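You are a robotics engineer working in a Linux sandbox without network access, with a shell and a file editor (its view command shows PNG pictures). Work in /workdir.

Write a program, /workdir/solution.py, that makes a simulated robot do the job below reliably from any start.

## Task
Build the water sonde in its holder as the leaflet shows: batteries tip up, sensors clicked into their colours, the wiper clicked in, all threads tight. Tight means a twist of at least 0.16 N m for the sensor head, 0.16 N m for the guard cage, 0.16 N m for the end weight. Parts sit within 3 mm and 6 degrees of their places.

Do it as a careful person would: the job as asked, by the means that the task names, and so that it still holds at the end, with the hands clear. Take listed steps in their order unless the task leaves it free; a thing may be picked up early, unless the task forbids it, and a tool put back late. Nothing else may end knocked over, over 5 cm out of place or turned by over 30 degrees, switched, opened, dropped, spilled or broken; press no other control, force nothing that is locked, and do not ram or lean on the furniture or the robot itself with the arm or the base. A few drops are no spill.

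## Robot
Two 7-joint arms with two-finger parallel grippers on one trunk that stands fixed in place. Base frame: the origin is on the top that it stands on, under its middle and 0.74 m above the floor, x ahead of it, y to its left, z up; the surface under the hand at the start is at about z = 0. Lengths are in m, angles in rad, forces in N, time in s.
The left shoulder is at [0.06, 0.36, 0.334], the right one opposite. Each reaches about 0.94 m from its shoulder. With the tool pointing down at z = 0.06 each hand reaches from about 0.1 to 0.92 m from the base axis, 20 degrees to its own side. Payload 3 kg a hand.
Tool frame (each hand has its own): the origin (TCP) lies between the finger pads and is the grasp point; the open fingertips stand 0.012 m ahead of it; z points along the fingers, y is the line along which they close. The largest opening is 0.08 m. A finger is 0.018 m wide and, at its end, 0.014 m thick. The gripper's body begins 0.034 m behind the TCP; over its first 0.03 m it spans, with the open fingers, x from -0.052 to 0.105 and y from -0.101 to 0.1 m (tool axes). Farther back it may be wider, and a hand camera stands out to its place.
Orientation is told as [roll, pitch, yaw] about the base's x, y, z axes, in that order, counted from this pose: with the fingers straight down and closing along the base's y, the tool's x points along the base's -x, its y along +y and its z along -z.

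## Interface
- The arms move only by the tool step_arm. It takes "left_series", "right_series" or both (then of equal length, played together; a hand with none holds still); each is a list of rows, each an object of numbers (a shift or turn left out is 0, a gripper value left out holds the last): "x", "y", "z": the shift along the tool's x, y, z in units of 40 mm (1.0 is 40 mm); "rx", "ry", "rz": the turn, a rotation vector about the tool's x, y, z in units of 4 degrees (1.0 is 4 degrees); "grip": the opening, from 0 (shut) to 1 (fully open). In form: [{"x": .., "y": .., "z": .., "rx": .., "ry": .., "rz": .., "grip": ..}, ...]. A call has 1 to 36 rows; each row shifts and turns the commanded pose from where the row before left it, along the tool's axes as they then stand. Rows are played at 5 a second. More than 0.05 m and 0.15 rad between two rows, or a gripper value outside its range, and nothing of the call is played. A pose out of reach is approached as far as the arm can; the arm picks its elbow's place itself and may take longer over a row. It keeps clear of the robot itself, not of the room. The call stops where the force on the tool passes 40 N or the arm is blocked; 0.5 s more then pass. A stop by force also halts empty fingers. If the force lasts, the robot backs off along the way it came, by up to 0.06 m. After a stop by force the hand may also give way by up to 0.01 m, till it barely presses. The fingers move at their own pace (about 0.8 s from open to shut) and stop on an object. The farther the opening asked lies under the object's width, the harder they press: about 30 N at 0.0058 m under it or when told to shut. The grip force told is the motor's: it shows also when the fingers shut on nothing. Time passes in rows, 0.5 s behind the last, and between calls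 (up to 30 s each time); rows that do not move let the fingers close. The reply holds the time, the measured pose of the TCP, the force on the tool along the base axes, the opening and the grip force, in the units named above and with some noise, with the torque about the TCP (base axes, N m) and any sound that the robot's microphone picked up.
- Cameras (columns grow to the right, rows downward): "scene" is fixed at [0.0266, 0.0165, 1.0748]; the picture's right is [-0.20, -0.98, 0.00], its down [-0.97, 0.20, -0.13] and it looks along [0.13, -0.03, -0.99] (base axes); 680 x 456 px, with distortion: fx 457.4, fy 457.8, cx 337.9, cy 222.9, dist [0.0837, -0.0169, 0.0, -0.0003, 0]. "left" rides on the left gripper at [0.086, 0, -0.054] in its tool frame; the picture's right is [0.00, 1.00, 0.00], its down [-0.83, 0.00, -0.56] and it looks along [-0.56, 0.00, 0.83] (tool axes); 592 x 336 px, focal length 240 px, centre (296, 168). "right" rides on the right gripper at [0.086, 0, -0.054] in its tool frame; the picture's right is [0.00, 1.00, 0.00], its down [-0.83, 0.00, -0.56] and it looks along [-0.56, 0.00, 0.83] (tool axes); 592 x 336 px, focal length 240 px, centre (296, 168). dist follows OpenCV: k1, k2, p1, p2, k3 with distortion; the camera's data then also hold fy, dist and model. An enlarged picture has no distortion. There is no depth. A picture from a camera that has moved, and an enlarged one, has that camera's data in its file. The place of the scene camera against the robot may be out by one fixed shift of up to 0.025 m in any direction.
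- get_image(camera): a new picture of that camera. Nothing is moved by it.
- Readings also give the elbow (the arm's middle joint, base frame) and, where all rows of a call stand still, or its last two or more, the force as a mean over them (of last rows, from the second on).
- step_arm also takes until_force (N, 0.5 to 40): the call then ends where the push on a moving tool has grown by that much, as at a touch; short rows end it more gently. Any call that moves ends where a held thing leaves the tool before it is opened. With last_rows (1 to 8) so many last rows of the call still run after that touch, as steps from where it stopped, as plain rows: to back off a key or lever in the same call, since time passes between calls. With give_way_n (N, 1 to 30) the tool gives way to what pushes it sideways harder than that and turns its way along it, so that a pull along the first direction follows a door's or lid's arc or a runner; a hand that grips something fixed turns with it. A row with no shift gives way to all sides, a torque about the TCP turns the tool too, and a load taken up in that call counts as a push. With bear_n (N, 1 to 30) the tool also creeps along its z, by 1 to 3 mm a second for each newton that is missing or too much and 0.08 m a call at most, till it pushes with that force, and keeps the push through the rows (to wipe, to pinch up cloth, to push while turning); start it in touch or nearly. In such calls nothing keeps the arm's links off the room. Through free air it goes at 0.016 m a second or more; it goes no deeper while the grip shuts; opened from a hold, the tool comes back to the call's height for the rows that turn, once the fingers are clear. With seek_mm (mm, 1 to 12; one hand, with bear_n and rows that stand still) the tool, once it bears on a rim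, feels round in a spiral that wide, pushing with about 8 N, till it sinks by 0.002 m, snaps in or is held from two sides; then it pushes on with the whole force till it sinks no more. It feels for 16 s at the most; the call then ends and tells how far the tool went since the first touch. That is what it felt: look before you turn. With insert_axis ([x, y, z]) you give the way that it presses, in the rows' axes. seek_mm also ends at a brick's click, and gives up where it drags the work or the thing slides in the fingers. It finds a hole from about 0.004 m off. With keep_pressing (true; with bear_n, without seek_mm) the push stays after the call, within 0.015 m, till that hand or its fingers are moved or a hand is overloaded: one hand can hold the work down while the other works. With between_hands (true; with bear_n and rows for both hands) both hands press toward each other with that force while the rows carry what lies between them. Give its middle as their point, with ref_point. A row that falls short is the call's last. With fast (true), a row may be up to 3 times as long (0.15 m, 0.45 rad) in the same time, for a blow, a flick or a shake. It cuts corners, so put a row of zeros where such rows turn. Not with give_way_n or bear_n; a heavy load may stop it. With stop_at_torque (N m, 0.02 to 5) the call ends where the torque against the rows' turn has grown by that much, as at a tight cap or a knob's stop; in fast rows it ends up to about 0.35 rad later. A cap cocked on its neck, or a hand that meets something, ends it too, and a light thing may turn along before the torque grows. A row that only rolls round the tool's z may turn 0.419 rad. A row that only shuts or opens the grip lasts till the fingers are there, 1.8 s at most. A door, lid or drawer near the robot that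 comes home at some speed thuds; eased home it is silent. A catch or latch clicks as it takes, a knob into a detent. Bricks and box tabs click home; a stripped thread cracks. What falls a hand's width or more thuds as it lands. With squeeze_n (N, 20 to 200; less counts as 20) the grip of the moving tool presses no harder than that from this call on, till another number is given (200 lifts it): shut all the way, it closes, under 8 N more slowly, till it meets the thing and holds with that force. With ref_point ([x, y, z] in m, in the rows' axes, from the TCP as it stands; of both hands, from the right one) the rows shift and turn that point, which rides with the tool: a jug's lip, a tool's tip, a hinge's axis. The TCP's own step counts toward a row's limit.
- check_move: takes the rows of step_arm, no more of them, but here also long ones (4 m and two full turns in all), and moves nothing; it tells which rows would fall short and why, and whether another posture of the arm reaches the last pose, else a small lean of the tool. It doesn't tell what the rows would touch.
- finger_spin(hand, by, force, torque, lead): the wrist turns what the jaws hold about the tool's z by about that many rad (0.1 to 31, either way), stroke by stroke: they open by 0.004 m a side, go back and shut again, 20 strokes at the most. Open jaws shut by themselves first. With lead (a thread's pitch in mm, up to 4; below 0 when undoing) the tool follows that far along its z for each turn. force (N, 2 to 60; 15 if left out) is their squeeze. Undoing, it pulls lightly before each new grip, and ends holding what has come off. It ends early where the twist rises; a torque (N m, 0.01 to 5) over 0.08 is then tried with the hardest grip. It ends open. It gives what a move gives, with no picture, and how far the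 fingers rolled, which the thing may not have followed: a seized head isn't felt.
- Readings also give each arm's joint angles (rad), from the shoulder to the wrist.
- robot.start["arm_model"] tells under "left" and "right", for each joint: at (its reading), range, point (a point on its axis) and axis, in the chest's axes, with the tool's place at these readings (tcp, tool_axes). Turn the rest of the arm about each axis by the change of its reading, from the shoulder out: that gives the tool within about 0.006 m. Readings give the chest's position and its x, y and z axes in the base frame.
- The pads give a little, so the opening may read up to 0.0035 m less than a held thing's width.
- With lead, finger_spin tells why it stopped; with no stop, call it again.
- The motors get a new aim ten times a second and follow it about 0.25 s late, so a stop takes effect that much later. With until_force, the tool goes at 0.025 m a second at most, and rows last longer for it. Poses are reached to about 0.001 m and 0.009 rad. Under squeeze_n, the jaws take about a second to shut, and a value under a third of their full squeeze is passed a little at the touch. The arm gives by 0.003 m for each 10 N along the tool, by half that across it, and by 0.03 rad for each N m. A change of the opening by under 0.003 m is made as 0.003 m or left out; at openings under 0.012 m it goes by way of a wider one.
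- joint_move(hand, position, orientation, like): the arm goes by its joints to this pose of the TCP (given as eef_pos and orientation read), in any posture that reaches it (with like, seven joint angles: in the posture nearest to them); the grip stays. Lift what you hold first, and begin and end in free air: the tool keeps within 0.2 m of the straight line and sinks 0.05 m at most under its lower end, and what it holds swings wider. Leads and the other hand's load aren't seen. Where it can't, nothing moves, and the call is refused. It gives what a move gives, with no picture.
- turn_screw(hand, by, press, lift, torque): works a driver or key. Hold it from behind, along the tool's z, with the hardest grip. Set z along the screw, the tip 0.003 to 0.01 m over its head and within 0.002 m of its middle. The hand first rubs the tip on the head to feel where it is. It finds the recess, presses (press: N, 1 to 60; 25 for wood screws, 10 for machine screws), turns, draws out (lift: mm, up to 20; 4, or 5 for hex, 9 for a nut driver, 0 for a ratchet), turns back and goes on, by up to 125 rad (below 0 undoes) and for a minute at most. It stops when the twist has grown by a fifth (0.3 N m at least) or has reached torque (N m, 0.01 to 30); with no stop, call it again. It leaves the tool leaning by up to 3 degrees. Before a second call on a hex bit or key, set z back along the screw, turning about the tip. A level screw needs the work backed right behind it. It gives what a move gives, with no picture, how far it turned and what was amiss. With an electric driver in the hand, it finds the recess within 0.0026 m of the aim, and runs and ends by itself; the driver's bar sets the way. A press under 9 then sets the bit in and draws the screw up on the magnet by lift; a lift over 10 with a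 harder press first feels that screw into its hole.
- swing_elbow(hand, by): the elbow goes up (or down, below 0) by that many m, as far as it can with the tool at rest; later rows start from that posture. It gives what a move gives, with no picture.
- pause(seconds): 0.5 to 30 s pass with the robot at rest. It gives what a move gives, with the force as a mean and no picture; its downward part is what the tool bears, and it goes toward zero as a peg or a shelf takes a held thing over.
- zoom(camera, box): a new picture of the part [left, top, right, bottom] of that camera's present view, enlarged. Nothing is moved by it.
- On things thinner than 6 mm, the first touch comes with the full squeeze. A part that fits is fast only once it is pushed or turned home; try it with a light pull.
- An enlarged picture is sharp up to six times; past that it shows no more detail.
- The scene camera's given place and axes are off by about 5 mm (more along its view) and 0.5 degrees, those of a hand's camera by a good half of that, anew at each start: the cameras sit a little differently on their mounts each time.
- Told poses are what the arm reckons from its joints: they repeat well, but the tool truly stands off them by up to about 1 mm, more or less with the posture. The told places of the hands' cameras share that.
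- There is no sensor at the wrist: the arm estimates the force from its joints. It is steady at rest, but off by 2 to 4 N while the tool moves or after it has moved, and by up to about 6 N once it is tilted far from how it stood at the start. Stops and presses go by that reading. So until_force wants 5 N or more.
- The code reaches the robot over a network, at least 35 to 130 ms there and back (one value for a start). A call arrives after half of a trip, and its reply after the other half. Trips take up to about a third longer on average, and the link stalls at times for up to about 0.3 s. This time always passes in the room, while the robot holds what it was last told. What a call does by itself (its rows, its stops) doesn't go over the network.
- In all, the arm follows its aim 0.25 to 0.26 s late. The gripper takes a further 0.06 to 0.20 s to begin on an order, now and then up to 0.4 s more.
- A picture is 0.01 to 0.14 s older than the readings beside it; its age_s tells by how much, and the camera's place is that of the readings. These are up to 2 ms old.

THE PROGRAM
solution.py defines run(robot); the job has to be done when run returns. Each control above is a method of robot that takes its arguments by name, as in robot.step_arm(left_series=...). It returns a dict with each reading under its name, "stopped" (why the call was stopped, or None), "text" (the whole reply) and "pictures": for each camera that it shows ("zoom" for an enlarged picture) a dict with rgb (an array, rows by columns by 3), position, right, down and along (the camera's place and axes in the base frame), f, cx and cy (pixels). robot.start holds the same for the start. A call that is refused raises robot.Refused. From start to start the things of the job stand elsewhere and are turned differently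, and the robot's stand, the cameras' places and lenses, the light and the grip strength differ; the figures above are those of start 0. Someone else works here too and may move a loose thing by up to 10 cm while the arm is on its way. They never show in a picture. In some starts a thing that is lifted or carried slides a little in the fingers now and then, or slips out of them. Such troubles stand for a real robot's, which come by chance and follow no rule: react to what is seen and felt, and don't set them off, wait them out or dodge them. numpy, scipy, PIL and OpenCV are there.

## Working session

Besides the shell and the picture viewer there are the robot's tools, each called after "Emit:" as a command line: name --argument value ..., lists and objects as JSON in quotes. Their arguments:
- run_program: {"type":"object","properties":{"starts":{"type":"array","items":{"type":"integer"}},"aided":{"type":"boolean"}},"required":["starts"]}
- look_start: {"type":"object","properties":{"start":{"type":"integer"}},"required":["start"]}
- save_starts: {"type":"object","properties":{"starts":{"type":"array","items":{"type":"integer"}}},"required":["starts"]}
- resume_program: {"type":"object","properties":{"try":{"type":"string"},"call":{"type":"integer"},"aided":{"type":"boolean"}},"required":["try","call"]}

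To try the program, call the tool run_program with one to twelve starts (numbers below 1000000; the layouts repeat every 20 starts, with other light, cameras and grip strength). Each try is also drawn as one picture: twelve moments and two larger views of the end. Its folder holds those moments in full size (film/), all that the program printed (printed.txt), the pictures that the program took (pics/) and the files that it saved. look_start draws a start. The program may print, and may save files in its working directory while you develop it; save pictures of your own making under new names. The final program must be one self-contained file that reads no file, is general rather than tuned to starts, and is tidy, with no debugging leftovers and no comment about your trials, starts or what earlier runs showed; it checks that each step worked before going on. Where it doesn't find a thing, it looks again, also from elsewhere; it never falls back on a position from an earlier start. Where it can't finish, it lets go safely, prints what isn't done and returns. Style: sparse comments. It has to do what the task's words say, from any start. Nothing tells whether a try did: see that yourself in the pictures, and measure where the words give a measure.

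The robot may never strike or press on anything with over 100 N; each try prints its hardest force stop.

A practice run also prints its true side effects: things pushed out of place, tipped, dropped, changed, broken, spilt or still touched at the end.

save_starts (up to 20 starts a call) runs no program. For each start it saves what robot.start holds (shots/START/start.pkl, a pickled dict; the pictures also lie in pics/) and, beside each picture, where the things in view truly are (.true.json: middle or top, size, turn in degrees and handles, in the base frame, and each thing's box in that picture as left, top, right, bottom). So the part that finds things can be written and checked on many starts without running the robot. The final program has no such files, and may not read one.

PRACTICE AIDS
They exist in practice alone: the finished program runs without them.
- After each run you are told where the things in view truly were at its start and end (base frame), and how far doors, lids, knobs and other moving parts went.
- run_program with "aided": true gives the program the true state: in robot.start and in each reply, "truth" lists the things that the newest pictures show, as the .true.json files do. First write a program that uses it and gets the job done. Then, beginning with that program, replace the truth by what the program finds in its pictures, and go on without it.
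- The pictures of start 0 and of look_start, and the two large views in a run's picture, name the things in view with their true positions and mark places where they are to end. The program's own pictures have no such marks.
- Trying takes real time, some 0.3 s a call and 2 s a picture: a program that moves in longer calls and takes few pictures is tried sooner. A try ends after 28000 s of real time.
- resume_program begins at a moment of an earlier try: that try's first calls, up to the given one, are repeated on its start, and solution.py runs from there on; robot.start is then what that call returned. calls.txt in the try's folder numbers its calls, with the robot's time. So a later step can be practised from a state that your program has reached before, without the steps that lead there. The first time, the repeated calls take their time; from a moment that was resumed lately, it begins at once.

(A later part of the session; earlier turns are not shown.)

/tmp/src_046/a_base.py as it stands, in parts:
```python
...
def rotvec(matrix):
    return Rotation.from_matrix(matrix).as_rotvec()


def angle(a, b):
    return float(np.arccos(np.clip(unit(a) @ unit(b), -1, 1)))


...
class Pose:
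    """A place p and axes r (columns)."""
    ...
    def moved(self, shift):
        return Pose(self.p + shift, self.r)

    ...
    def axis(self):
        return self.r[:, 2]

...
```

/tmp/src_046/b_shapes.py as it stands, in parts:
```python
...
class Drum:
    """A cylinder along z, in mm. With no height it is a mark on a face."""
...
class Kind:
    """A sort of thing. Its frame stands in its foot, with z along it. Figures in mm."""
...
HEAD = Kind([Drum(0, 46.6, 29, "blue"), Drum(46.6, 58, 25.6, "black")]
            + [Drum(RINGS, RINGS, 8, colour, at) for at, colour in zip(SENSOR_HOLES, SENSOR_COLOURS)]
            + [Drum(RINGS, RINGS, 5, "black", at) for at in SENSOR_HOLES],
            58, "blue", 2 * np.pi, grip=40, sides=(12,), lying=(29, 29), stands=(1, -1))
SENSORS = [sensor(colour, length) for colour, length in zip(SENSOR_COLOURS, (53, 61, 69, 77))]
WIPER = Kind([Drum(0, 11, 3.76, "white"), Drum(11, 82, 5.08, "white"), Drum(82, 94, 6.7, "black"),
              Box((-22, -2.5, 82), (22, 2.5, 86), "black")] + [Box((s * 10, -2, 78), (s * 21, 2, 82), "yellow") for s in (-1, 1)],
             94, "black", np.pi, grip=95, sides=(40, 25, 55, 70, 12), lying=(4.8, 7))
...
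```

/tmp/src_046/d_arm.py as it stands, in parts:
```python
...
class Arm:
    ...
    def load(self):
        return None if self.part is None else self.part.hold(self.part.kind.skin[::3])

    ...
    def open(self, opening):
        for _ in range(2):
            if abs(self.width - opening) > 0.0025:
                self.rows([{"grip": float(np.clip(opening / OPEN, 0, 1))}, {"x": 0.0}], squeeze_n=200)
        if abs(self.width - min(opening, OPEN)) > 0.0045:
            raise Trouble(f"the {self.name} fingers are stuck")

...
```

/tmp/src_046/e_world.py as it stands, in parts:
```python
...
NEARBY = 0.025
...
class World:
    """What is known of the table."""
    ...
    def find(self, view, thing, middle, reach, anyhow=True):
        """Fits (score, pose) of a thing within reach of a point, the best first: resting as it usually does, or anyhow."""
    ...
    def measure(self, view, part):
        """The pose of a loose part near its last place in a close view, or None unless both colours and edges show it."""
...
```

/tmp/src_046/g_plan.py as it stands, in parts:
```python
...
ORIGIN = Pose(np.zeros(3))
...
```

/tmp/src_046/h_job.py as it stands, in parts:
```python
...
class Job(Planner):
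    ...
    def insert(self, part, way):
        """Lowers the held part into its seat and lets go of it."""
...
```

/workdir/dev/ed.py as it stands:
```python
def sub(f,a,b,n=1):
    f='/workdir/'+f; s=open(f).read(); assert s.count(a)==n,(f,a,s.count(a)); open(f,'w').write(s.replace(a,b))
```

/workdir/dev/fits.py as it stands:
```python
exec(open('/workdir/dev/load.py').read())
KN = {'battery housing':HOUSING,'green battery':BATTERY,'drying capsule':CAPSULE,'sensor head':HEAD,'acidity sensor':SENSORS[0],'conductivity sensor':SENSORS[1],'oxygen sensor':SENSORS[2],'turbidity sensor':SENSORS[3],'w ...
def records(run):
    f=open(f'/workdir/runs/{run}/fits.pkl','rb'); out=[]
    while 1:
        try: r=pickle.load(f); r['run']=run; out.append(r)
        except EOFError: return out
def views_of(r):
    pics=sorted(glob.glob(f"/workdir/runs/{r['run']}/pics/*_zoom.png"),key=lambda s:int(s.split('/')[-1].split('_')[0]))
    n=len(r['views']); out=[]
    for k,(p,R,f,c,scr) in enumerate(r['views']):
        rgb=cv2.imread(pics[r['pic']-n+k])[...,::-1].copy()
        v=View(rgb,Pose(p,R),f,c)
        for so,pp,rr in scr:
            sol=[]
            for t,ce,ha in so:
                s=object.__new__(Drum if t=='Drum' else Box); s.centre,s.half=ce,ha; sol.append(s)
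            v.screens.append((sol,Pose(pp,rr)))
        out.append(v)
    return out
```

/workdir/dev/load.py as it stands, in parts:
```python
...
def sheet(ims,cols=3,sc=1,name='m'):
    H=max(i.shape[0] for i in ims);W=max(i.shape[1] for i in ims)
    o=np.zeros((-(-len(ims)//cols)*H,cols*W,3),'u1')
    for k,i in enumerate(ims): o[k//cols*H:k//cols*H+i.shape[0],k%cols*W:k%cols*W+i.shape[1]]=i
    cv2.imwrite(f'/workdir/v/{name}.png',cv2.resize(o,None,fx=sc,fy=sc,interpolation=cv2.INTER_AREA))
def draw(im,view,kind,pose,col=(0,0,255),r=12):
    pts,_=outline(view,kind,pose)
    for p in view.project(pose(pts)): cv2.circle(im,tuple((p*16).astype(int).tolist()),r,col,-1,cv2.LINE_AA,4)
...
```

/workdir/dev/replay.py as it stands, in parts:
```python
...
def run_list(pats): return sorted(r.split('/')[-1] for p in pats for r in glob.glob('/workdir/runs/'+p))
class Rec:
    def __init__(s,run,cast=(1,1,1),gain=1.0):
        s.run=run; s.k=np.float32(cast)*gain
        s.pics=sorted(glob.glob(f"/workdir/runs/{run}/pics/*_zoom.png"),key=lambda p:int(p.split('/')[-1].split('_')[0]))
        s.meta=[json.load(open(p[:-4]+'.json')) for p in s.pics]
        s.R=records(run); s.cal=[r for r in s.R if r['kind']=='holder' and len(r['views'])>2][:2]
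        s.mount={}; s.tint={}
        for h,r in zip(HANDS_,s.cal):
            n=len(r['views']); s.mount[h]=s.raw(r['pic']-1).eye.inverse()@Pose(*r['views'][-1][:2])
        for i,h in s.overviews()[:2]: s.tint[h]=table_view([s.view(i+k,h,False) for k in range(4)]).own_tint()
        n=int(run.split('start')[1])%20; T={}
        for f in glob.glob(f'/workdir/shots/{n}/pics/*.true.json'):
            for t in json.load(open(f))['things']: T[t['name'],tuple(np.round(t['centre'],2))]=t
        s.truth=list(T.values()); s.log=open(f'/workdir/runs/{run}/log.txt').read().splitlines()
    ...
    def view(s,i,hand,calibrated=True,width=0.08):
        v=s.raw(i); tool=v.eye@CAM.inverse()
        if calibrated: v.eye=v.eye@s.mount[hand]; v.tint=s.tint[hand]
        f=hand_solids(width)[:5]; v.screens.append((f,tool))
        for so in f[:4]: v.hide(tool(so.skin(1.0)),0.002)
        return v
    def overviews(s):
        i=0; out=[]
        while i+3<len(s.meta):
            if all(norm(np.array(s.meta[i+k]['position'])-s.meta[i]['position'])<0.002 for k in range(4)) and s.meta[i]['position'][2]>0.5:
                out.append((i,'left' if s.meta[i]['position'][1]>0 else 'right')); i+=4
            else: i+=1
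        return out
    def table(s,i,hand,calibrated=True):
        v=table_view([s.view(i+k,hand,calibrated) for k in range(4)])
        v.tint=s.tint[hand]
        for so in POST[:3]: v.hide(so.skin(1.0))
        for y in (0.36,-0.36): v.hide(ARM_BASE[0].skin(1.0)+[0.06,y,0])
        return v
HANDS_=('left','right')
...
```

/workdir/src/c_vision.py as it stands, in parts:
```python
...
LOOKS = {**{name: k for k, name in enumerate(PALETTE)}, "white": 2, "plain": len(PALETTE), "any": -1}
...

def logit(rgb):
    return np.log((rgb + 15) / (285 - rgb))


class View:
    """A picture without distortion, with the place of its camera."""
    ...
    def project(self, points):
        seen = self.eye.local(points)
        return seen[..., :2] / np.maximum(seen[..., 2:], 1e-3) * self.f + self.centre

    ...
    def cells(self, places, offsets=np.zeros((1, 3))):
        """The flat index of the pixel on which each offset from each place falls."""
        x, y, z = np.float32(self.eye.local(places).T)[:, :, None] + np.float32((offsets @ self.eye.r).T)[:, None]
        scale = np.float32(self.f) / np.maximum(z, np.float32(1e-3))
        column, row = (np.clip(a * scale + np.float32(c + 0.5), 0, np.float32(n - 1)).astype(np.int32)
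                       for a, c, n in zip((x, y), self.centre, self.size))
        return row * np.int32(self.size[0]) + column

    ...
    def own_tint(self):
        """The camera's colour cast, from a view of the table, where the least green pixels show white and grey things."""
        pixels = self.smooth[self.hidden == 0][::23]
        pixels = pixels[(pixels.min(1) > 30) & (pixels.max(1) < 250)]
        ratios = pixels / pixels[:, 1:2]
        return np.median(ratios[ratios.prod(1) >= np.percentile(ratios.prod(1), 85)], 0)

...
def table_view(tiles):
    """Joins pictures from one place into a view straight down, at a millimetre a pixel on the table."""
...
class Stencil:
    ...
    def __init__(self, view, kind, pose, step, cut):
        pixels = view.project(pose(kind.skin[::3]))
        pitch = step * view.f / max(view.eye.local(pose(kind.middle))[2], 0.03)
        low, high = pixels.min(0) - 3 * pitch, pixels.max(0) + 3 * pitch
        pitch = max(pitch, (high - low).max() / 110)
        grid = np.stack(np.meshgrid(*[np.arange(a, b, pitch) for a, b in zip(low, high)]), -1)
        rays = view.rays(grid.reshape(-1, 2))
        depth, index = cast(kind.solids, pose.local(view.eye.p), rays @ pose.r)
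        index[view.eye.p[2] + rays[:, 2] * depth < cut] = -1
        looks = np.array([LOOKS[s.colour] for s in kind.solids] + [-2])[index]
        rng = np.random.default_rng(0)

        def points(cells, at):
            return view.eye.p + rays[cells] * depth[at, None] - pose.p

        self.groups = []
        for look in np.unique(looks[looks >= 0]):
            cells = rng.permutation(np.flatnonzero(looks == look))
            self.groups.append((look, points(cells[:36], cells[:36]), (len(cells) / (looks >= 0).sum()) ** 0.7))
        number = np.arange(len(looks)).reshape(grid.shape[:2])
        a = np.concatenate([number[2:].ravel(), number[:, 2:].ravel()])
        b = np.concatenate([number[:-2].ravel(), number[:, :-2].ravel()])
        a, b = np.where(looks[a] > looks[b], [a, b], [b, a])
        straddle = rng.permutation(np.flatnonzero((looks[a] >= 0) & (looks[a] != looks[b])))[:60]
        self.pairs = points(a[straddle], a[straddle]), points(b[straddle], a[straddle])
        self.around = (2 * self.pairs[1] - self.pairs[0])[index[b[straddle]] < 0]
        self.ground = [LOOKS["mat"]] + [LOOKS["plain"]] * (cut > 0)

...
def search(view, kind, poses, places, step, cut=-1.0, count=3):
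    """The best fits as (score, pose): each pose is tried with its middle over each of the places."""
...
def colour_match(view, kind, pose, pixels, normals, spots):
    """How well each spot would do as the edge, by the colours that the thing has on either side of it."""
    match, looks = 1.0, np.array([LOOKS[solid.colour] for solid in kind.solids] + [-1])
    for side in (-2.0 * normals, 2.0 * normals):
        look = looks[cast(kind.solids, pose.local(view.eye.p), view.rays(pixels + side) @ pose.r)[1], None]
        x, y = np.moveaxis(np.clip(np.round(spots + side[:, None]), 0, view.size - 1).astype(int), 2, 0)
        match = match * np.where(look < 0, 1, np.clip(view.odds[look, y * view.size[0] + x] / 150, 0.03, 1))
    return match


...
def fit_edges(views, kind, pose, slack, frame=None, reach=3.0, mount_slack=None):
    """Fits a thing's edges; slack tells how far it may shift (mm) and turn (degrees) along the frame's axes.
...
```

```bash
cd /workdir && cat > dev/w6.py <<'E'
exec(open('/workdir/dev/replay.py').read())
data=[]
for run in run_list(['02*','03*','04[0-5]*']):
    try: r=Rec(run)
    except Exception as e: continue
    hand={}; h=None
    for l in r.log:
        if m:=re.search(r'plan_(pick|handover) .*?(left|right) end',l): h=m.group(2)
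        if m:=re.search(r'held (\d+) ',l): hand[int(m.group(1))]=h
    for rec in r.R:
        if rec['kind']!='wiper' or 'tool' not in rec or len(rec['views'])>1: continue
        T={x['name']:x for x in rec['truth'] or []}
        v=views_of(rec)[0]
        try: v.tint=r.tint[hand[rec['pic']]]
        except KeyError: continue
        t=T.get('wiper')
        data.append(dict(run=run,pic=rec['pic'],rgb=v.rgb,view=rec['views'][0],tint=v.tint,tool=rec['tool'],before=rec['before'],truth=t))
pickle.dump(data,open('/tmp/wipers.pkl','wb'))
print(len(data),sum(d['truth'] is not None for d in data))
for d in data:
    if d['truth']:
        tool=Pose(*d['tool']); b=Pose(*d['before'])
        e=(np.array(d['truth']['centre'])-b(WIPER.middle))@tool.r*1e3
        print(d['run'],d['pic'],e,d['truth']['tilt'],'z %.0f'%(tool.p[2]*1e3))
print(data[-1]['truth'])
E
python3 dev/w6.py 2>&1 | awk 'NR==1 || NR%2==0' | head -90
```

```text
198 198
025_start1 71 [-0.2  0.3 -0.3] 0 z 307
025_start1 73 [-3.4  0.5  0.8] 5 z 228
025_start1 75 [-5.2  1.7 -1.2] 7 z 304
025_start1 77 [-19.9  -1.7  -4. ] 29 z 238
025_start9 75 [-1.3  0.1  0.8] 1 z 307
025_start9 77 [-2.9 -0.1  1.8] 2 z 228
025_start9 79 [ 0.1 -1.5 -1.7] 3 z 303
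025_start9 81 [ 1.4 -2.   2.5] 3 z 221
025_start9 88 [-0.  -0.2  0.4] 1 z 307
025_start9 90 [-3.6 -1.1  1.7] 4 z 227
025_start9 92 [-4.9  1.2 -1.4] 6 z 304
025_start9 94 [-3.6  0.9  1.3] 4 z 222
025_start9 101 [-0.3  0.1  0.6] 0 z 308
025_start9 103 [-2.6 -0.2  2.5] 3 z 227
029_start0 76 [ 2.   0.1 -0.2] 1 z 307
029_start1 67 [0.7 0.9 1.1] 1 z 307
029_start9 78 [ 0.  -1.  -0.1] 1 z 307
033_start100 80 [-0.1  1.   0.3] 2 z 307
033_start102 81 [-1.5  0.5  2.2] 0 z 307
033_start103 68 [1.1 0.5 0.1] 1 z 307
033_start104 74 [0.1 0.6 0.6] 1 z 308
033_start107 69 [-1.1  0.9 -0.6] 2 z 307
033_start108 75 [-1.1 -0.4  1.3] 1 z 307
033_start110 66 [0.9 0.6 1. ] 0 z 307
034_start102 76 [-1.1  0.3  1.8] 1 z 307
034_start102 78 [-2.1  1.1  2. ] 2 z 229
034_start106 78 [-1.3  0.1  2.1] 0 z 226
034_start111 88 [ 0.6 -0.5  0.5] 0 z 230
034_start112 69 [0.5 1.4 1.1] 1 z 226
034_start113 67 [ 0.2 -0.2  2.7] 0 z 225
034_start114 67 [-1.5  0.7  2.8] 1 z 229
034_start115 72 [-1.  -0.7  2.6] 1 z 308
034_start115 74 [-2.2 -0.1  2. ] 2 z 231
034_start116 77 [-8.1 -0.9  1.4] 9 z 306
034_start116 84 [ 1.1 -0.3  0.2] 1 z 229
034_start118 66 [ 0.4 -1.5  0.3] 2 z 307
034_start118 68 [ 0.2 -1.   1.1] 2 z 228
034_start119 68 [-0.5  0.6  2.1] 0 z 227
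035_start105 72 [-0.2  0.9 -0.3] 1 z 229
035_start111 68 [ 0.  -0.4  1.6] 0 z 228
035_start111 70 [ 5.3 -0.5  0.9] 7 z 308
035_start111 72 [11.1  0.1 -0.9] 20 z 230
035_start113 70 [0.6 0.2 1.9] 1 z 307
035_start116 74 [0.  0.  0.2] 1 z 307
035_start117 75 [-0.3  1.2  0.5] 2 z 308
035_start117 77 [-1.1  1.6  0.4] 2 z 228
035_start121 76 [-0.3 -0.1  0.5] 1 z 228
035_start122 68 [-0.7 -0.1  0.7] 0 z 227
035_start129 76 [ 0.8 -0.2  1.1] 0 z 228
036_start111 75 [-0.1 -0.6  1.7] 1 z 228
036_start202 69 [ 1.5  1.  -1.6] 1 z 227
036_start203 72 [-1.5  1.2  0.1] 0 z 225
036_start204 67 [-1.2 -0.7  1.5] 0 z 226
036_start206 80 [ 0.3  0.8 -1. ] 1 z 227
036_start207 70 [-0.1  0.6  2.3] 1 z 228
036_start208 68 [-0.1  0.8  0.6] 1 z 228
036_start210 68 [-0.9  0.2  1.2] 1 z 227
036_start215 75 [-0.7  0.2 -0.4] 0 z 228
036_start219 67 [-0.   0.8  1. ] 0 z 227
037_start111 67 [-1.1 -0.1  1.4] 0 z 229
037_start201 76 [ 0.6 -0.3  2.2] 0 z 227
037_start205 67 [-0.2  0.2  1.2] 1 z 228
037_start209 77 [-1.3  0.1  1.2] 0 z 226
037_start212 97 [-0.9  0.6  2.6] 1 z 228
037_start213 77 [-1.1 -0.1  0.8] 1 z 226
037_start214 71 [-1.2  0.2  0.8] 1 z 228
037_start216 76 [0.3 0.8 0.1] 0 z 227
037_start217 76 [ 0.1  0.2 -0.5] 1 z 228
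037_start218 67 [-1.1 -0.3  1.7] 0 z 229
037_start220 77 [-0.2  0.6  1.3] 0 z 227
037_start231 68 [-1.2 -0.3  1.8] 0 z 229
038_start301 71 [-0.5 -0.9 -1. ] 1 z 227
038_start303 75 [-0.8  0.1  1.5] 0 z 228
038_start304 73 [0.2 0.2 0.1] 0 z 228
038_start305 69 [-0.2 -0.1  0.5] 1 z 228
038_start306 132 [0.4 0.  0.4] 0 z 228
038_start307 169 [ 0.4  0.1 -0.4] 0 z 229
041_start300 23 [-0.   1.1  0.1] 1 z 227
042_start308 88 [-0.7  0.2  0.8] 1 z 229
042_start309 84 [-1.5 -0.3  1.4] 1 z 227
042_start310 71 [-1.7 -0.7  2.9] 1 z 228
042_start311 68 [0.3 0.2 0.9] 1 z 229
042_start312 71 [0.5 0.4 0.7] 1 z 228
042_start314 76 [-1.1  0.5  3.5] 1 z 230
042_start317 80 [-0.3 -0.4  2. ] 1 z 229
042_start318 69 [-0.4 -0.3  1.7] 1 z 230
042_start319 95 [-1.5 -0.4 -0.9] 1 z 225
045_start400 77 [ 0.6  0.8 -1. ] 1 z 227
045_start401 74 [ 0.1 -0.4  0.6] 1 z 307
```

```bash
cd /workdir && cat > dev/w7.py <<'E'
exec(open('/workdir/dev/replay.py').read())
data=pickle.load(open('/tmp/wipers.pkl','rb'))
def view_of(d):
    p,R,f,c,scr=d['view']; v=View(d['rgb'],Pose(p,R),f,c); v.tint=d['tint']
    for so,pp,rr in scr:
        sol=[]
        for t,ce,ha in so:
            s=object.__new__(Drum if t=='Drum' else Box); s.centre,s.half=ce,ha; sol.append(s)
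        v.screens.append((sol,Pose(pp,rr)))
    return v
if __name__=='__main__':
    ims=[]; seen=set()
    for d in data:
        if d['run'] in seen or d['tool'][0][2]<0.29 or d['run'][:3]<'034': continue
        seen.add(d['run']); v=view_of(d); b=Pose(*d['before'])
        px=v.project(b(np.array([[0,0,0],[0,0,0.094]])))
        x=int(px[0,0]); y=int(px[0,1])
        c=v.rgb[max(y-25,0):y+175,x-35:x+35,::-1]
        ims.append(cv2.resize(c,None,fx=1.8,fy=1.8,interpolation=cv2.INTER_CUBIC))
    print(len(ims)); sheet(ims[-36:],12)
E
python3 dev/w7.py && echo ok
```

```text
68
ok
```

View /workdir/v/m.png

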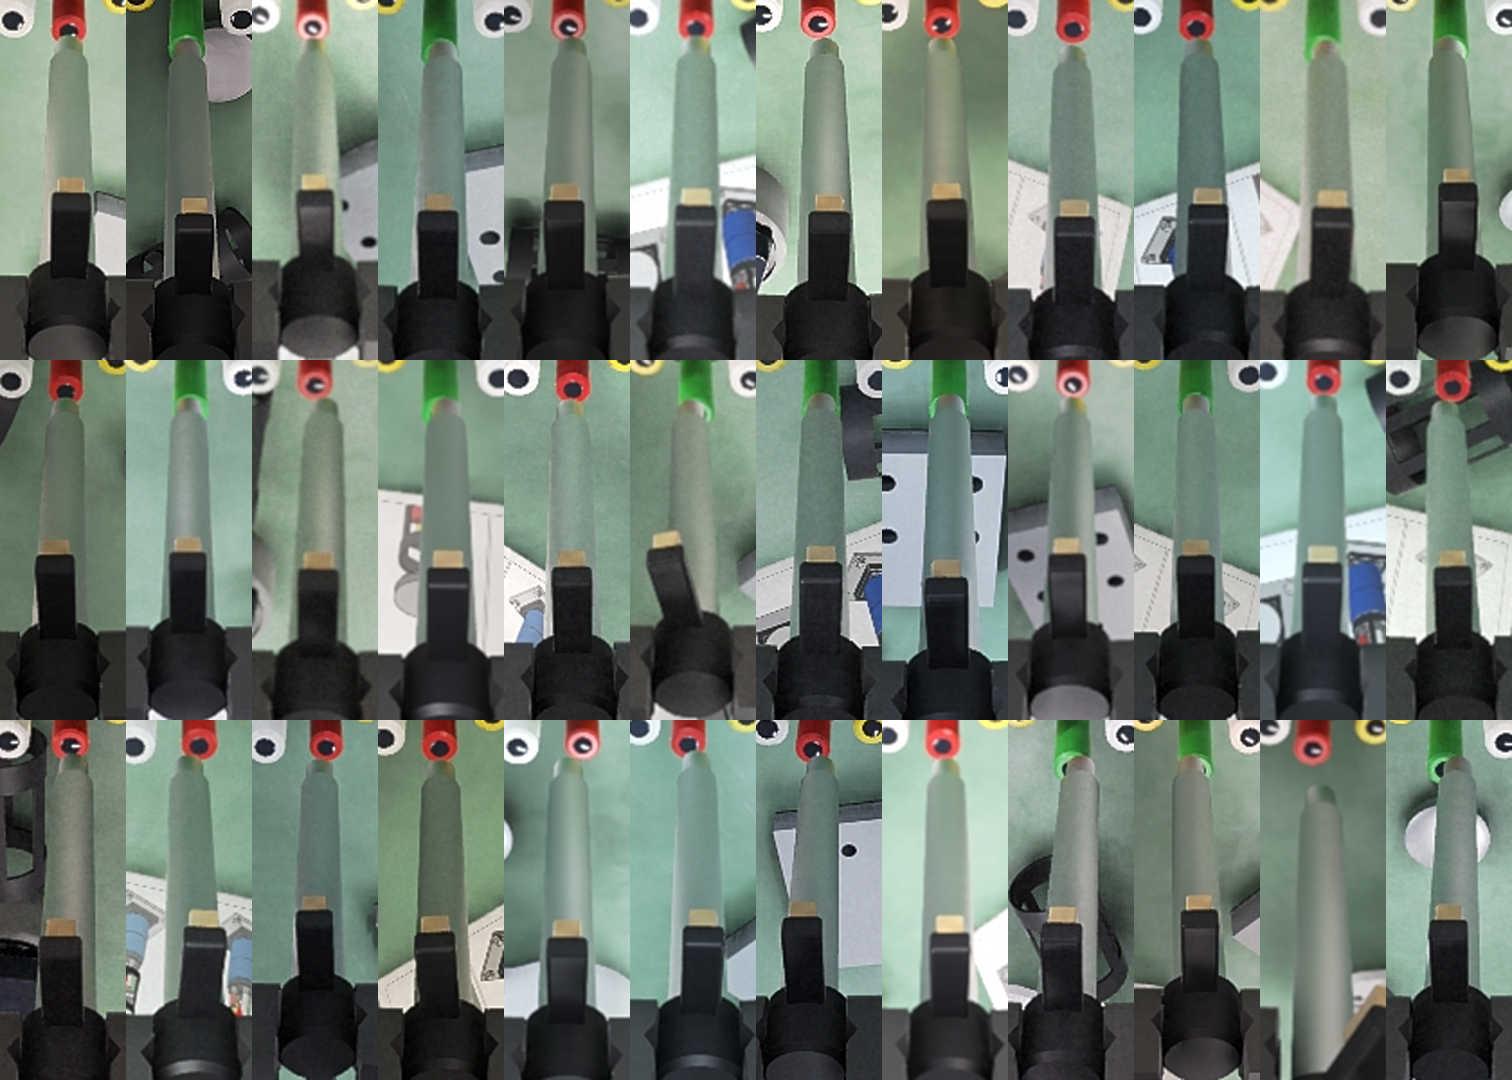

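```bash
cd /workdir && cp -r src /tmp/src_046b && python3 - <<'E'
import sys; sys.path.insert(0,'dev')
from ed import sub
sub('src/b_shapes.py','WIPER = Kind([Drum(0, 11, 3.76, "white"), Drum(11, 82, 5.08, "white"),','WIPER = Kind([Drum(0, 11, 3.76, "shiny"), Drum(11, 82, 5.08, "shiny"),')
sub('src/c_vision.py','''def logit(rgb):''','''def looks_of(kind, pose):
    """The look of each solid. A shiny rod is white while it lies; upright, it mirrors the mat."""
    shiny = LOOKS["any" if abs(pose.axis[2]) > 0.85 else "white"]
    return [LOOKS.get(solid.colour, shiny) for solid in kind.solids]


def logit(rgb):''')
sub('src/c_vision.py','np.array([LOOKS[s.colour] for s in kind.solids] + [-2])[index]','np.array(looks_of(kind, pose) + [-2])[index]')
sub('src/c_vision.py','np.array([LOOKS[solid.colour] for solid in kind.solids] + [-1])','np.array(looks_of(kind, pose) + [-1])')
E
cat > dev/w8.py <<'E'
__name__='x'
exec(open('/workdir/dev/w7.py').read())
from multiprocessing import Pool
SL=eval(sys.argv[1])
def one(d):
    v=view_of(d); tool=Pose(*d['tool']); b=Pose(*d['before']); out=[]
    e0=(b(WIPER.middle)-np.array(d['truth']['centre']))@tool.r*1e3
    for slack in SL:
        fits=[]
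        for slide in (0,0.004):
            pose,share,_=fit_edges([v],WIPER,b.moved(-slide*Z),slack,frame=tool)
            fits.append((share-6*abs(pose.p[2]-b.p[2])-0.16*bool(slide),pose))
        s,pose=max(fits,key=lambda f:f[0])
        e=(pose(WIPER.middle)-np.array(d['truth']['centre']))@tool.r*1e3
        out.append((e,s,np.degrees(rotvec(tool.r.T@pose.r@b.r.T@tool.r)),np.degrees(angle(pose.axis,Z))))
    return e0,out
D=[d for d in data if d['run'][:3]>='029' and d['truth']['tilt']<5]
R=[one(d) for d in D]
pickle.dump((D,R),open('/tmp/w8.pkl','wb'))
hi=np.array([d['tool'][0][2]>0.29 for d in D])
np.set_printoptions(precision=2)
E0=np.array([r[0] for r in R]); tilt=np.array([d['truth']['tilt'] for d in D])
for name,m in (('high',hi),('low',~hi)):
    print(name,m.sum(),'none: mean',E0[m].mean(0),'sd',E0[m].std(0),'max',abs(E0[m]).max(0))
    for k,s in enumerate(SL):
        E=np.array([r[1][k][0] for r in R])[m]; T=np.array([r[1][k][3] for r in R])[m]; A=np.array([r[1][k][2] for r in R])[m]
        print('  ',s,'mean',E.mean(0),'sd',E.std(0),'max',abs(E).max(0),'share %.2f'%np.mean([r[1][k][1] for r in R]),'tilt err rms %.2f'%np.sqrt(((T-tilt[m])**2).mean()),'turn mean',A.mean(0),'sd',A.std(0))
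E
nproc; time python3 dev/w8.py "[[0,0,2.5,0,0,0],[0,0,2.5,1.5,0,0],[0.5,0.3,2.5,1.5,0,5],[0.5,0.3,2.5,1.5,1.5,5],[0.8,0.5,2.5,2,2,5]]"
```

```text
2
high 79 none: mean [ 0.29 -0.09 -0.69] sd [0.78 0.64 1.75] max [ 2.03  1.54 11.9 ]
   [0, 0, 2.5, 0, 0, 0] mean [ 0.29 -0.09 -1.25] sd [0.78 0.64 1.64] max [ 2.03  1.54 10.33] share 0.51 tilt err rms 0.81 turn mean [-0. -0. -0.] sd [0. 0. 0.]
   [0, 0, 2.5, 1.5, 0, 0] mean [ 0.29  0.   -1.25] sd [0.78 0.48 1.69] max [ 2.03  1.14 10.92] share 0.60 tilt err rms 0.51 turn mean [-0.12 -0.    0.  ] sd [0.7 0.  0. ]
   [0.5, 0.3, 2.5, 1.5, 0, 5] mean [ 0.26  0.   -1.31] sd [0.76 0.49 1.72] max [ 2.05  1.1  11.24] share 0.64 tilt err rms 0.51 turn mean [-0.11  0.   -0.12] sd [0.68 0.   1.8 ]
   [0.5, 0.3, 2.5, 1.5, 1.5, 5] mean [ 0.45  0.   -1.41] sd [0.75 0.49 1.74] max [ 2.3   1.12 11.31] share 0.66 tilt err rms 0.44 turn mean [-0.12  0.23 -0.07] sd [0.69 0.39 1.73]
   [0.8, 0.5, 2.5, 2, 2, 5] mean [ 0.4   0.01 -1.35] sd [0.77 0.51 1.61] max [ 2.27  1.2  10.28] share 0.67 tilt err rms 0.45 turn mean [-0.11  0.22 -0.09] sd [0.68 0.43 1.64]
low 86 none: mean [ 0.36 -0.16 -0.88] sd [0.87 0.63 1.77] max [ 3.46  1.62 12.3 ]
   [0, 0, 2.5, 0, 0, 0] mean [ 0.36 -0.16 -1.28] sd [0.87 0.63 1.78] max [ 3.46  1.62 12.05] share 0.51 tilt err rms 0.89 turn mean [-0. -0.  0.] sd [0. 0. 0.]
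   [0, 0, 2.5, 1.5, 0, 0] mean [ 0.36 -0.   -1.29] sd [0.87 0.58 1.78] max [ 3.46  1.67 11.99] share 0.60 tilt err rms 0.72 turn mean [-0.19  0.    0.  ] sd [0.66 0.   0.  ]
   [0.5, 0.3, 2.5, 1.5, 0, 5] mean [ 0.34 -0.05 -1.33] sd [0.86 0.58 1.78] max [ 3.44  1.58 12.01] share 0.64 tilt err rms 0.74 turn mean [-0.12  0.   -0.25] sd [0.58 0.   1.54]
   [0.5, 0.3, 2.5, 1.5, 1.5, 5] mean [ 0.48 -0.09 -1.5 ] sd [0.88 0.55 1.8 ] max [ 3.12  1.64 11.88] share 0.66 tilt err rms 0.72 turn mean [-0.08  0.18 -0.21] sd [0.59 0.19 1.58]
   [0.8, 0.5, 2.5, 2, 2, 5] mean [ 0.62 -0.07 -1.45] sd [0.93 0.57 1.8 ] max [ 2.96  1.47 11.9 ] share 0.67 tilt err rms 0.74 turn mean [-0.09  0.39 -0.23] sd [0.62 0.4  1.57]
real	0m33.453s
user	0m32.945s
sys	0m0.656s
```

```bash
cd /workdir && python3 - <<'E'
import re
s=open('dev/w6.py').read()
s=s.replace("for rec in r.R:\n","for i,rec in enumerate(r.R):\n")
s=s.replace("        t=T.get('wiper')\n","""        t=T.get('wiper'); nx=r.R[i+1] if i+1<len(r.R) else None; he=None
        if nx and nx['kind']=='sensor head' and nx['pic']==rec['pic'] and 'sensor head' in T: he=Pose(*nx['after'])(HEAD.middle)-T['sensor head']['centre']
""").replace("truth=t))","truth=t,he=he))")
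s=s[:s.index("for d in data:")]
open('dev/w6.py','w').write(s)
s=open('dev/w8.py').read()
s=s.replace("np.array(d['truth']['centre'])","np.array(d['truth']['centre']+d['he']*[1,1,0])").replace("and d['truth']['tilt']<5]","and d['truth']['tilt']<5 and d['he'] is not None]")
open('dev/w8.py','w').write(s)
E
python3 dev/w6.py; python3 dev/w8.py "[[0,0,2.5,0,0,0],[0,0,2.5,1.5,0,5],[0.5,0.3,2.5,1.5,0,5],[0,0,2.5,1.5,0.5,5],[0.5,0.3,2.5,1.5,0.5,5],[0.5,0.3,2.5,1.5,1.5,5],[0.8,0.5,2.5,2,2,5]]"
```

```text
198 198
high 79 none: mean [ 0.1  -0.01 -0.69] sd [0.93 0.68 1.75] max [ 2.57  1.9  11.9 ]
   [0, 0, 2.5, 0, 0, 0] mean [ 0.1  -0.01 -1.25] sd [0.93 0.68 1.64] max [ 2.57  1.9  10.33] share 0.51 tilt err rms 0.81 turn mean [-0. -0. -0.] sd [0. 0. 0.]
   [0, 0, 2.5, 1.5, 0, 5] mean [ 0.1   0.09 -1.35] sd [0.93 0.53 1.72] max [ 2.57  1.32 11.07] share 0.64 tilt err rms 0.49 turn mean [-0.12 -0.   -0.13] sd [0.71 0.   1.83]
   [0.5, 0.3, 2.5, 1.5, 0, 5] mean [ 0.07  0.08 -1.31] sd [0.92 0.54 1.72] max [ 2.53  1.33 11.24] share 0.64 tilt err rms 0.51 turn mean [-0.11  0.   -0.12] sd [0.68 0.   1.8 ]
   [0, 0, 2.5, 1.5, 0.5, 5] mean [ 0.13  0.09 -1.39] sd [0.91 0.53 1.75] max [ 2.47  1.32 11.22] share 0.64 tilt err rms 0.48 turn mean [-0.12  0.03 -0.06] sd [0.71 0.1  1.86]
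   [0.5, 0.3, 2.5, 1.5, 0.5, 5] mean [ 0.11  0.09 -1.36] sd [0.91 0.54 1.74] max [ 2.54  1.33 11.31] share 0.65 tilt err rms 0.48 turn mean [-0.12  0.03 -0.08] sd [0.68 0.09 1.79]
   [0.5, 0.3, 2.5, 1.5, 1.5, 5] mean [ 0.27  0.09 -1.41] sd [0.88 0.54 1.74] max [ 2.55  1.34 11.32] share 0.66 tilt err rms 0.44 turn mean [-0.12  0.23 -0.07] sd [0.69 0.39 1.73]
   [0.8, 0.5, 2.5, 2, 2, 5] mean [ 0.22  0.09 -1.35] sd [0.9  0.55 1.61] max [ 2.51  1.33 10.28] share 0.67 tilt err rms 0.45 turn mean [-0.11  0.22 -0.09] sd [0.68 0.43 1.64]
low 86 none: mean [ 0.21 -0.13 -0.88] sd [1.01 0.66 1.77] max [ 4.35  1.88 12.3 ]
   [0, 0, 2.5, 0, 0, 0] mean [ 0.21 -0.13 -1.28] sd [1.01 0.66 1.78] max [ 4.35  1.88 12.05] share 0.51 tilt err rms 0.89 turn mean [-0. -0.  0.] sd [0. 0. 0.]
   [0, 0, 2.5, 1.5, 0, 5] mean [ 0.21 -0.01 -1.37] sd [1.01 0.56 1.79] max [ 4.35  1.63 11.97] share 0.64 tilt err rms 0.73 turn mean [-0.15  0.   -0.25] sd [0.62 0.   1.63]
   [0.5, 0.3, 2.5, 1.5, 0, 5] mean [ 0.19 -0.03 -1.33] sd [1.01 0.52 1.78] max [ 4.32  1.59 12.02] share 0.64 tilt err rms 0.74 turn mean [-0.12  0.   -0.25] sd [0.58 0.   1.54]
   [0, 0, 2.5, 1.5, 0.5, 5] mean [ 0.22 -0.03 -1.42] sd [1.01 0.52 1.79] max [ 4.3   1.6  11.96] share 0.64 tilt err rms 0.73 turn mean [-0.12  0.02 -0.25] sd [0.62 0.02 1.61]
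   [0.5, 0.3, 2.5, 1.5, 0.5, 5] mean [ 0.2  -0.02 -1.38] sd [1.01 0.53 1.79] max [ 4.28  1.61 12.02] share 0.65 tilt err rms 0.73 turn mean [-0.13  0.02 -0.22] sd [0.59 0.02 1.53]
   [0.5, 0.3, 2.5, 1.5, 1.5, 5] mean [ 0.34 -0.06 -1.51] sd [1.03 0.52 1.8 ] max [ 4.    1.62 11.88] share 0.66 tilt err rms 0.72 turn mean [-0.08  0.18 -0.21] sd [0.59 0.19 1.58]
   [0.8, 0.5, 2.5, 2, 2, 5] mean [ 0.47 -0.04 -1.45] sd [1.06 0.53 1.8 ] max [ 3.85  1.6  11.91] share 0.67 tilt err rms 0.74 turn mean [-0.09  0.39 -0.23] sd [0.62 0.4  1.57]
```

```bash
cd /workdir && for f in t7 t8 t9 t10 t11; do echo "--- $f"; cat dev/$f.py | head -40; done
```

```text
--- t7
exec(open('dev/load.py').read())
out=pickle.load(open('data/colours.pkl','rb'))
cols={'mat':(90,160,90),'black':(0,0,0),'dot':(90,90,90),'dark':(60,0,60),'grey':(170,170,170),'white':(200,130,200),'blue':(255,60,0),'green':(0,220,0),'red':(0,0,255),'yellow':(0,210,210),'orange':(0,130,255)}
ims=[]
for top in (9999,285):
    im=np.full((640,640,3),255,'u1'); im2=im.copy(); A={}
    for name,S in out:
        f=lambda a:np.log((a+10)/(top-a))
        def marks(a): l=f(a); return np.stack([l[:,0]-l[:,1],l[:,2]-l[:,1],l.mean(1)],1)
        m=np.median(marks(S['mat']),0)
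        for c,a in S.items():
            k=marks(a)-m; A.setdefault(c,[]).append(k)
            for p in k[::3]:
                cv2.circle(im,(int(280+p[0]*130),int(330-p[1]*130)),1,cols[c],-1)
                if c in('mat','black','grey','white','green','dot','dark'): cv2.circle(im2,(int(320+(p[0]+p[1])*130),int(260-p[2]*80)),1,cols[c],-1)
    ims+=[im,im2]
for c,a in A.items(): a=np.vstack(a); print(c,len(a),*np.percentile(a,[8,50,92],axis=0).T)
sheet(ims,4,0.7)
--- t8
exec(open('dev/t4.py').read().split("if __name__=='__main__':\n  ims")[0])
for n in (40,42,48,53):
    B,log,T,view,mosaic=setup(n); W=B.world; W.spot([mosaic(0),mosaic(4)],[W.leaflet,W.holder])
    for h in HANDS:
        V=[view(k) for k in range(8,len(log)) if log[k][0]==h]
        if len(V)<3: continue
        t=time.time(); p,m=fit_mount(W,V)
        print(n,h,len(V),p.p*1e3,round(np.degrees(p.yaw),2),m.p*1e3,np.degrees(rotvec(m.r)),round(time.time()-t,1))
        print('    ',*[(fit_edges([v],HOLDER,p,[1,1,0,0,0,1],reach=1)[0].p-p.p)[:2]*1e3 for v in V])
        B.arms[HANDS.index(h)].mount=m
    W.spot([mosaic(0),mosaic(4)],W.things); o=[]
    for th in W.parts:
        tr=np.array([x['centre'] for x in T if KN.get(x['name']) is th.kind]); e=th.middle-tr; e=e[np.linalg.norm(e,axis=1).argmin()]; o.append(f'{e[0]*1e3:.0f},{e[1]*1e3:.0f}')
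    print('   survey',*o)
    if n==48:
        B.link.readings=dict(log[13][2]); B.link.readings['right_joint angles']=PARK; a=B.arms[0]; ob=B.obstacles(a)
        print(a.q,ob.slack(np.array([a.q,PARK]),.08),W.leaflet.pose.p)
--- t9
exec(open('dev/t4.py').read().split("if __name__=='__main__':\n  ims")[0])
B,log,T,view,mosaic=setup(48); W=B.world; W.spot([mosaic(0),mosaic(4)],[W.leaflet,W.holder])
B.link.readings=dict(log[13][2]); a=B.arms[0]; ob=B.obstacles(a)
print(B.arms[1].q,B.arms[1].pose.p,ob.route(a.q,PARK,.08,None))
ims=[]
for n in (40,42,44,45,48,53):
    B,log,T,view,mosaic=setup(n); v=mosaic(4); W=B.world
    p=np.array([x['centre'] for x in T if x['name']=='wiper'][0]); s,P=W.find(v,W.wiper,p,.02,False)
    c=v.project(p).astype(int); im=v.rgb[...,::-1].copy(); print(round(s,2),end=' ')
    for a in (im,classes(v)): ims.append(cv2.resize(a[c[1]-62:c[1]+62,c[0]-62:c[0]+62],None,fx=2,fy=2))
sheet(ims,6)
--- t10
exec(open('/workdir/dev/replay.py').read())
for run in ('038_start302','038_start307'):
    r=Rec(run); poses=pickle.load(open(f'/workdir/runs/{run}/world.pkl','rb'))[0]
    def world():
        w=World()
        for t,(p,L,nm) in zip(w.things,poses):
            if nm=='block' and p: t.pose=Pose(*p); t.kind=BLOCKS[int(L>0.025)]
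        return w
    for rec in r.R:
        if rec['kind']!='turbidity sensor' or 'tool' in rec or rec['pic']<68 or not rec['truth']: continue
        T=[x for x in rec['truth'] if x['name']=='turbidity sensor']
        if not T: continue
        w=world(); part=w.sensors[3]; part.upset=True; part.pose=Pose(np.array(T[0]['centre'])-Z*0.0385+[0.003,0.002,0])
        hand='left' if (run,rec['pic']) not in [('038_start302',87),('038_start302',89),('038_start302',158)] else 'right'
        v=r.view(rec['pic']-1,hand,width=0.035); got=w.measure(v,part)
        print(run,rec['pic'],None if got is None else (np.round((got(part.kind.middle)-T[0]['centre'])*1e3,1),round(np.degrees(angle(got.axis,Z)),1),np.round(got.axis,2)),T[0]['tilt'])
    for i,h in r.overviews():
        if i<68: continue
        w=world(); part=w.sensors[3]; part.upset=True; v=r.table(i,h)
        w.hide(v,[Thing('x',HOLDER,pose=Pose(*poses[1][0])),Thing('x',CAGE,pose=Pose(poses[1][0][0]+Z*0.08))])
        f=w.find(v,part,v.eye.p,0.7); print(' overview',i,h,[(round(s,2),np.round(p(part.kind.middle)*1e3).tolist(),round(p.axis[2])) for s,p in f[:3] if p])
--- t11
src=open('dev/p2.py').read().split("if __name__")[0]; exec(src)
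F,J=world_job(13); part=J.world.wiper
H=[x.hold for x in grasps(WIPER,lying(WIPER)[0]) if takings(WIPER,x.hold)]
for h in H: print(np.round(h.p*1e3,1),np.round(h.axis,2),len(takings(WIPER,h)))
_p=passable
def passable(arm,ob,ways,load=None):
    r=_p(arm,ob,ways,load)
    if len(ways)<=2:
        p=np.array([w.end.p for w in ways]); rr=np.array([w.end.r for w in ways])
        L.append((np.round(hand_slack(p,rr,ways[0].opening,ob.points)*1e3,1).tolist(),len(arm.chain.postures([w.start for w in ways])[0]),len(r)))
    return r
with J.world.at_turn_of(part):
  for h in H[:2]:
    for arm in J.arms:
        L=[]; arm.part,part.hold=part,h; F.rd[arm.name+'_width']=0.009; J.link.call('pause',seconds=0)
        try: q,way=J.plan_handover(arm,part); print('ok')
        except Trouble as e: print(e)
        print(len(L),L[:12]); arm.part=part.hold=None; F.rd[arm.name+'_width']=0.08
```

```bash
cd /workdir && cat > dev/w9.py <<'E'
exec(open('/workdir/dev/replay.py').read())
class Raw(Rec):
    def __init__(s,run):
        s.run=run; s.k=np.float32([1,1,1])
        s.pics=sorted(glob.glob(f"/workdir/runs/{run}/pics/*_zoom.png"),key=lambda p:int(p.split('/')[-1].split('_')[0]))
        s.meta=[json.load(open(p[:-4]+'.json')) for p in s.pics]
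        s.num=[int(p.split('/')[-1].split('_')[0]) for p in s.pics]
        s.mount={h:ORIGIN for h in HANDS_}; s.tint={}
        for i,h in s.overviews()[:2]: s.tint[h]=table_view([s.view(i+k,h,False) for k in range(4)]).own_tint()
r=Raw('046_start516')
true=np.array([0.556,-0.449,0.047])
def show(f): return [(round(s,2),np.round((p(WIPER.middle)-true)*1e3).tolist(),round(p.axis[2]),round(np.degrees(p.yaw))) for s,p in f[:3] if p]
for n in (553,556,559):
    w=World(); part=w.wiper; part.pose=Pose(true*[1,1,0]); part.upset=True
    v=r.view(r.num.index(n),'right',width=0.034)
    print(n,show(w.find(v,part,true,NEARBY if n==553 else 0.14)))
    if n==553:
        got=w.measure(v,part); print('  measure',None if got is None else ((got(WIPER.middle)-true)*1e3,got.axis,np.degrees(got.yaw)))
        if got: 
            print(fit_edges([v],WIPER,got,[1,1,0,0,0,1])[1])
            im=v.rgb[...,::-1].copy(); draw(im,v,WIPER,got); sheet([im],1,1.5)
for i,h in r.overviews():
    if r.num[i]<553 or r.num[i]>760: continue
    w=World(); part=w.wiper; part.upset=True; v=r.table(i,h)
    if not (abs(v.project(true)-v.size/2)<v.size/2).all() or v.hidden.ravel()[v.cells(true[None])[0,0]]: continue
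    print(' overview',r.num[i],h,v.eye.p*1e3,show(w.find(v,part,v.eye.p,0.7)),'| near',show(w.find(v,part,true,0.02))[:1])
E
python3 dev/w9.py
```

```text
553 [(np.float64(0.89), [-1.0, 0.0, 0.0], 1, 1), (np.float64(0.55), [-5.0, -1.0, 0.0], 1, 1), (np.float64(0.49), [8.0, -2.0, 0.0], 1, 175)]
  measure (array([-0.4, -0.3,  0. ]), array([0., 0., 1.]), np.float64(3.700390047211288))
0.6152051382290095
556 [(np.float64(0.85), [0.0, -1.0, 0.0], 1, 5), (np.float64(0.51), [5.0, -2.0, 0.0], 1, 176), (np.float64(0.43), [-12.0, -2.0, 0.0], 1, -2)]
559 [(np.float64(0.84), [1.0, -1.0, 0.0], 1, 2), (np.float64(0.34), [-60.0, 73.0, 0.0], 1, 71), (np.float64(0.32), [-58.0, 95.0, 0.0], 1, 71)]
 overview 576 right [ 300.  -269.8  650.1] [(np.float64(0.9), [-0.0, -2.0, 0.0], 1, 0), (np.float64(0.48), [-87.0, 434.0, -0.0], 1, 37), (np.float64(0.4), [-129.0, 491.0, -41.0], 0, 3)] | near [(np.float64(0.7), [0.0, -2.0, 0.0], 1, 4)]
 overview 597 right [450.2 -50.4 549.7] [(np.float64(0.68), [-0.0, -0.0, 0.0], 1, 1), (np.float64(0.63), [-98.0, 449.0, 0.0], 1, 19), (np.float64(0.54), [-77.0, 454.0, 0.0], 1, 11)] | near [(np.float64(0.69), [0.0, 0.0, 0.0], 1, 3)]
 overview 614 right [ 349.4 -520.7  549.9] [(np.float64(0.86), [-1.0, -2.0, 0.0], 1, 1), (np.float64(0.61), [-4.0, -2.0, 0.0], 1, 1), (np.float64(0.57), [5.0, -0.0, 0.0], 1, 3)] | near [(np.float64(0.83), [-1.0, -2.0, 0.0], 1, 5)]
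 overview 634 right [ 451.  -350.3  550.2] [(np.float64(0.92), [1.0, -1.0, 0.0], 1, 0), (np.float64(0.51), [-57.0, 148.0, 0.0], 1, 90), (np.float64(0.36), [-218.0, 489.0, -41.0], 0, 180)] | near [(np.float64(0.89), [0.0, -2.0, 0.0], 1, 0)]
 overview 659 right [ 299.6 -269.3  650.4] [(np.float64(0.64), [-1.0, -2.0, 0.0], 1, 176), (np.float64(0.38), [-128.0, 492.0, -41.0], 0, 3), (np.float64(0.38), [-130.0, 486.0, -41.0], 0, 2)] | near [(np.float64(0.91), [-1.0, -2.0, 0.0], 1, 0)]
 overview 680 right [450.8 -50.3 549.9] [(np.float64(0.63), [-87.0, 406.0, 0.0], 1, 21), (np.float64(0.62), [-96.0, 450.0, 0.0], 1, 19), (np.float64(0.56), [-80.0, 454.0, 0.0], 1, 14)] | near [(np.float64(0.64), [0.0, -1.0, 0.0], 1, 4)]
 overview 697 right [ 350.4 -520.   549.7] [(np.float64(0.89), [-1.0, -2.0, 0.0], 1, 1), (np.float64(0.62), [3.0, -1.0, 0.0], 1, 3), (np.float64(0.6), [-6.0, -3.0, 0.0], 1, -1)] | near [(np.float64(0.85), [-1.0, -2.0, 0.0], 1, 5)]
 overview 717 right [ 451.1 -350.   549.8] [(np.float64(0.89), [0.0, -1.0, 0.0], 1, 0), (np.float64(0.5), [-55.0, 187.0, 0.0], 1, 85), (np.float64(0.5), [-58.0, 150.0, 0.0], 1, 87)] | near [(np.float64(0.89), [0.0, -1.0, 0.0], 1, -1)]
 overview 749 right [ 300.4 -269.7  649.9] [(np.float64(0.88), [-1.0, -2.0, 0.0], 1, 0), (np.float64(0.49), [-114.0, 425.0, -0.0], 1, 34), (np.float64(0.47), [-87.0, 434.0, -0.0], 1, 38)] | near [(np.float64(0.87), [0.0, -2.0, 0.0], 1, 0)]
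```

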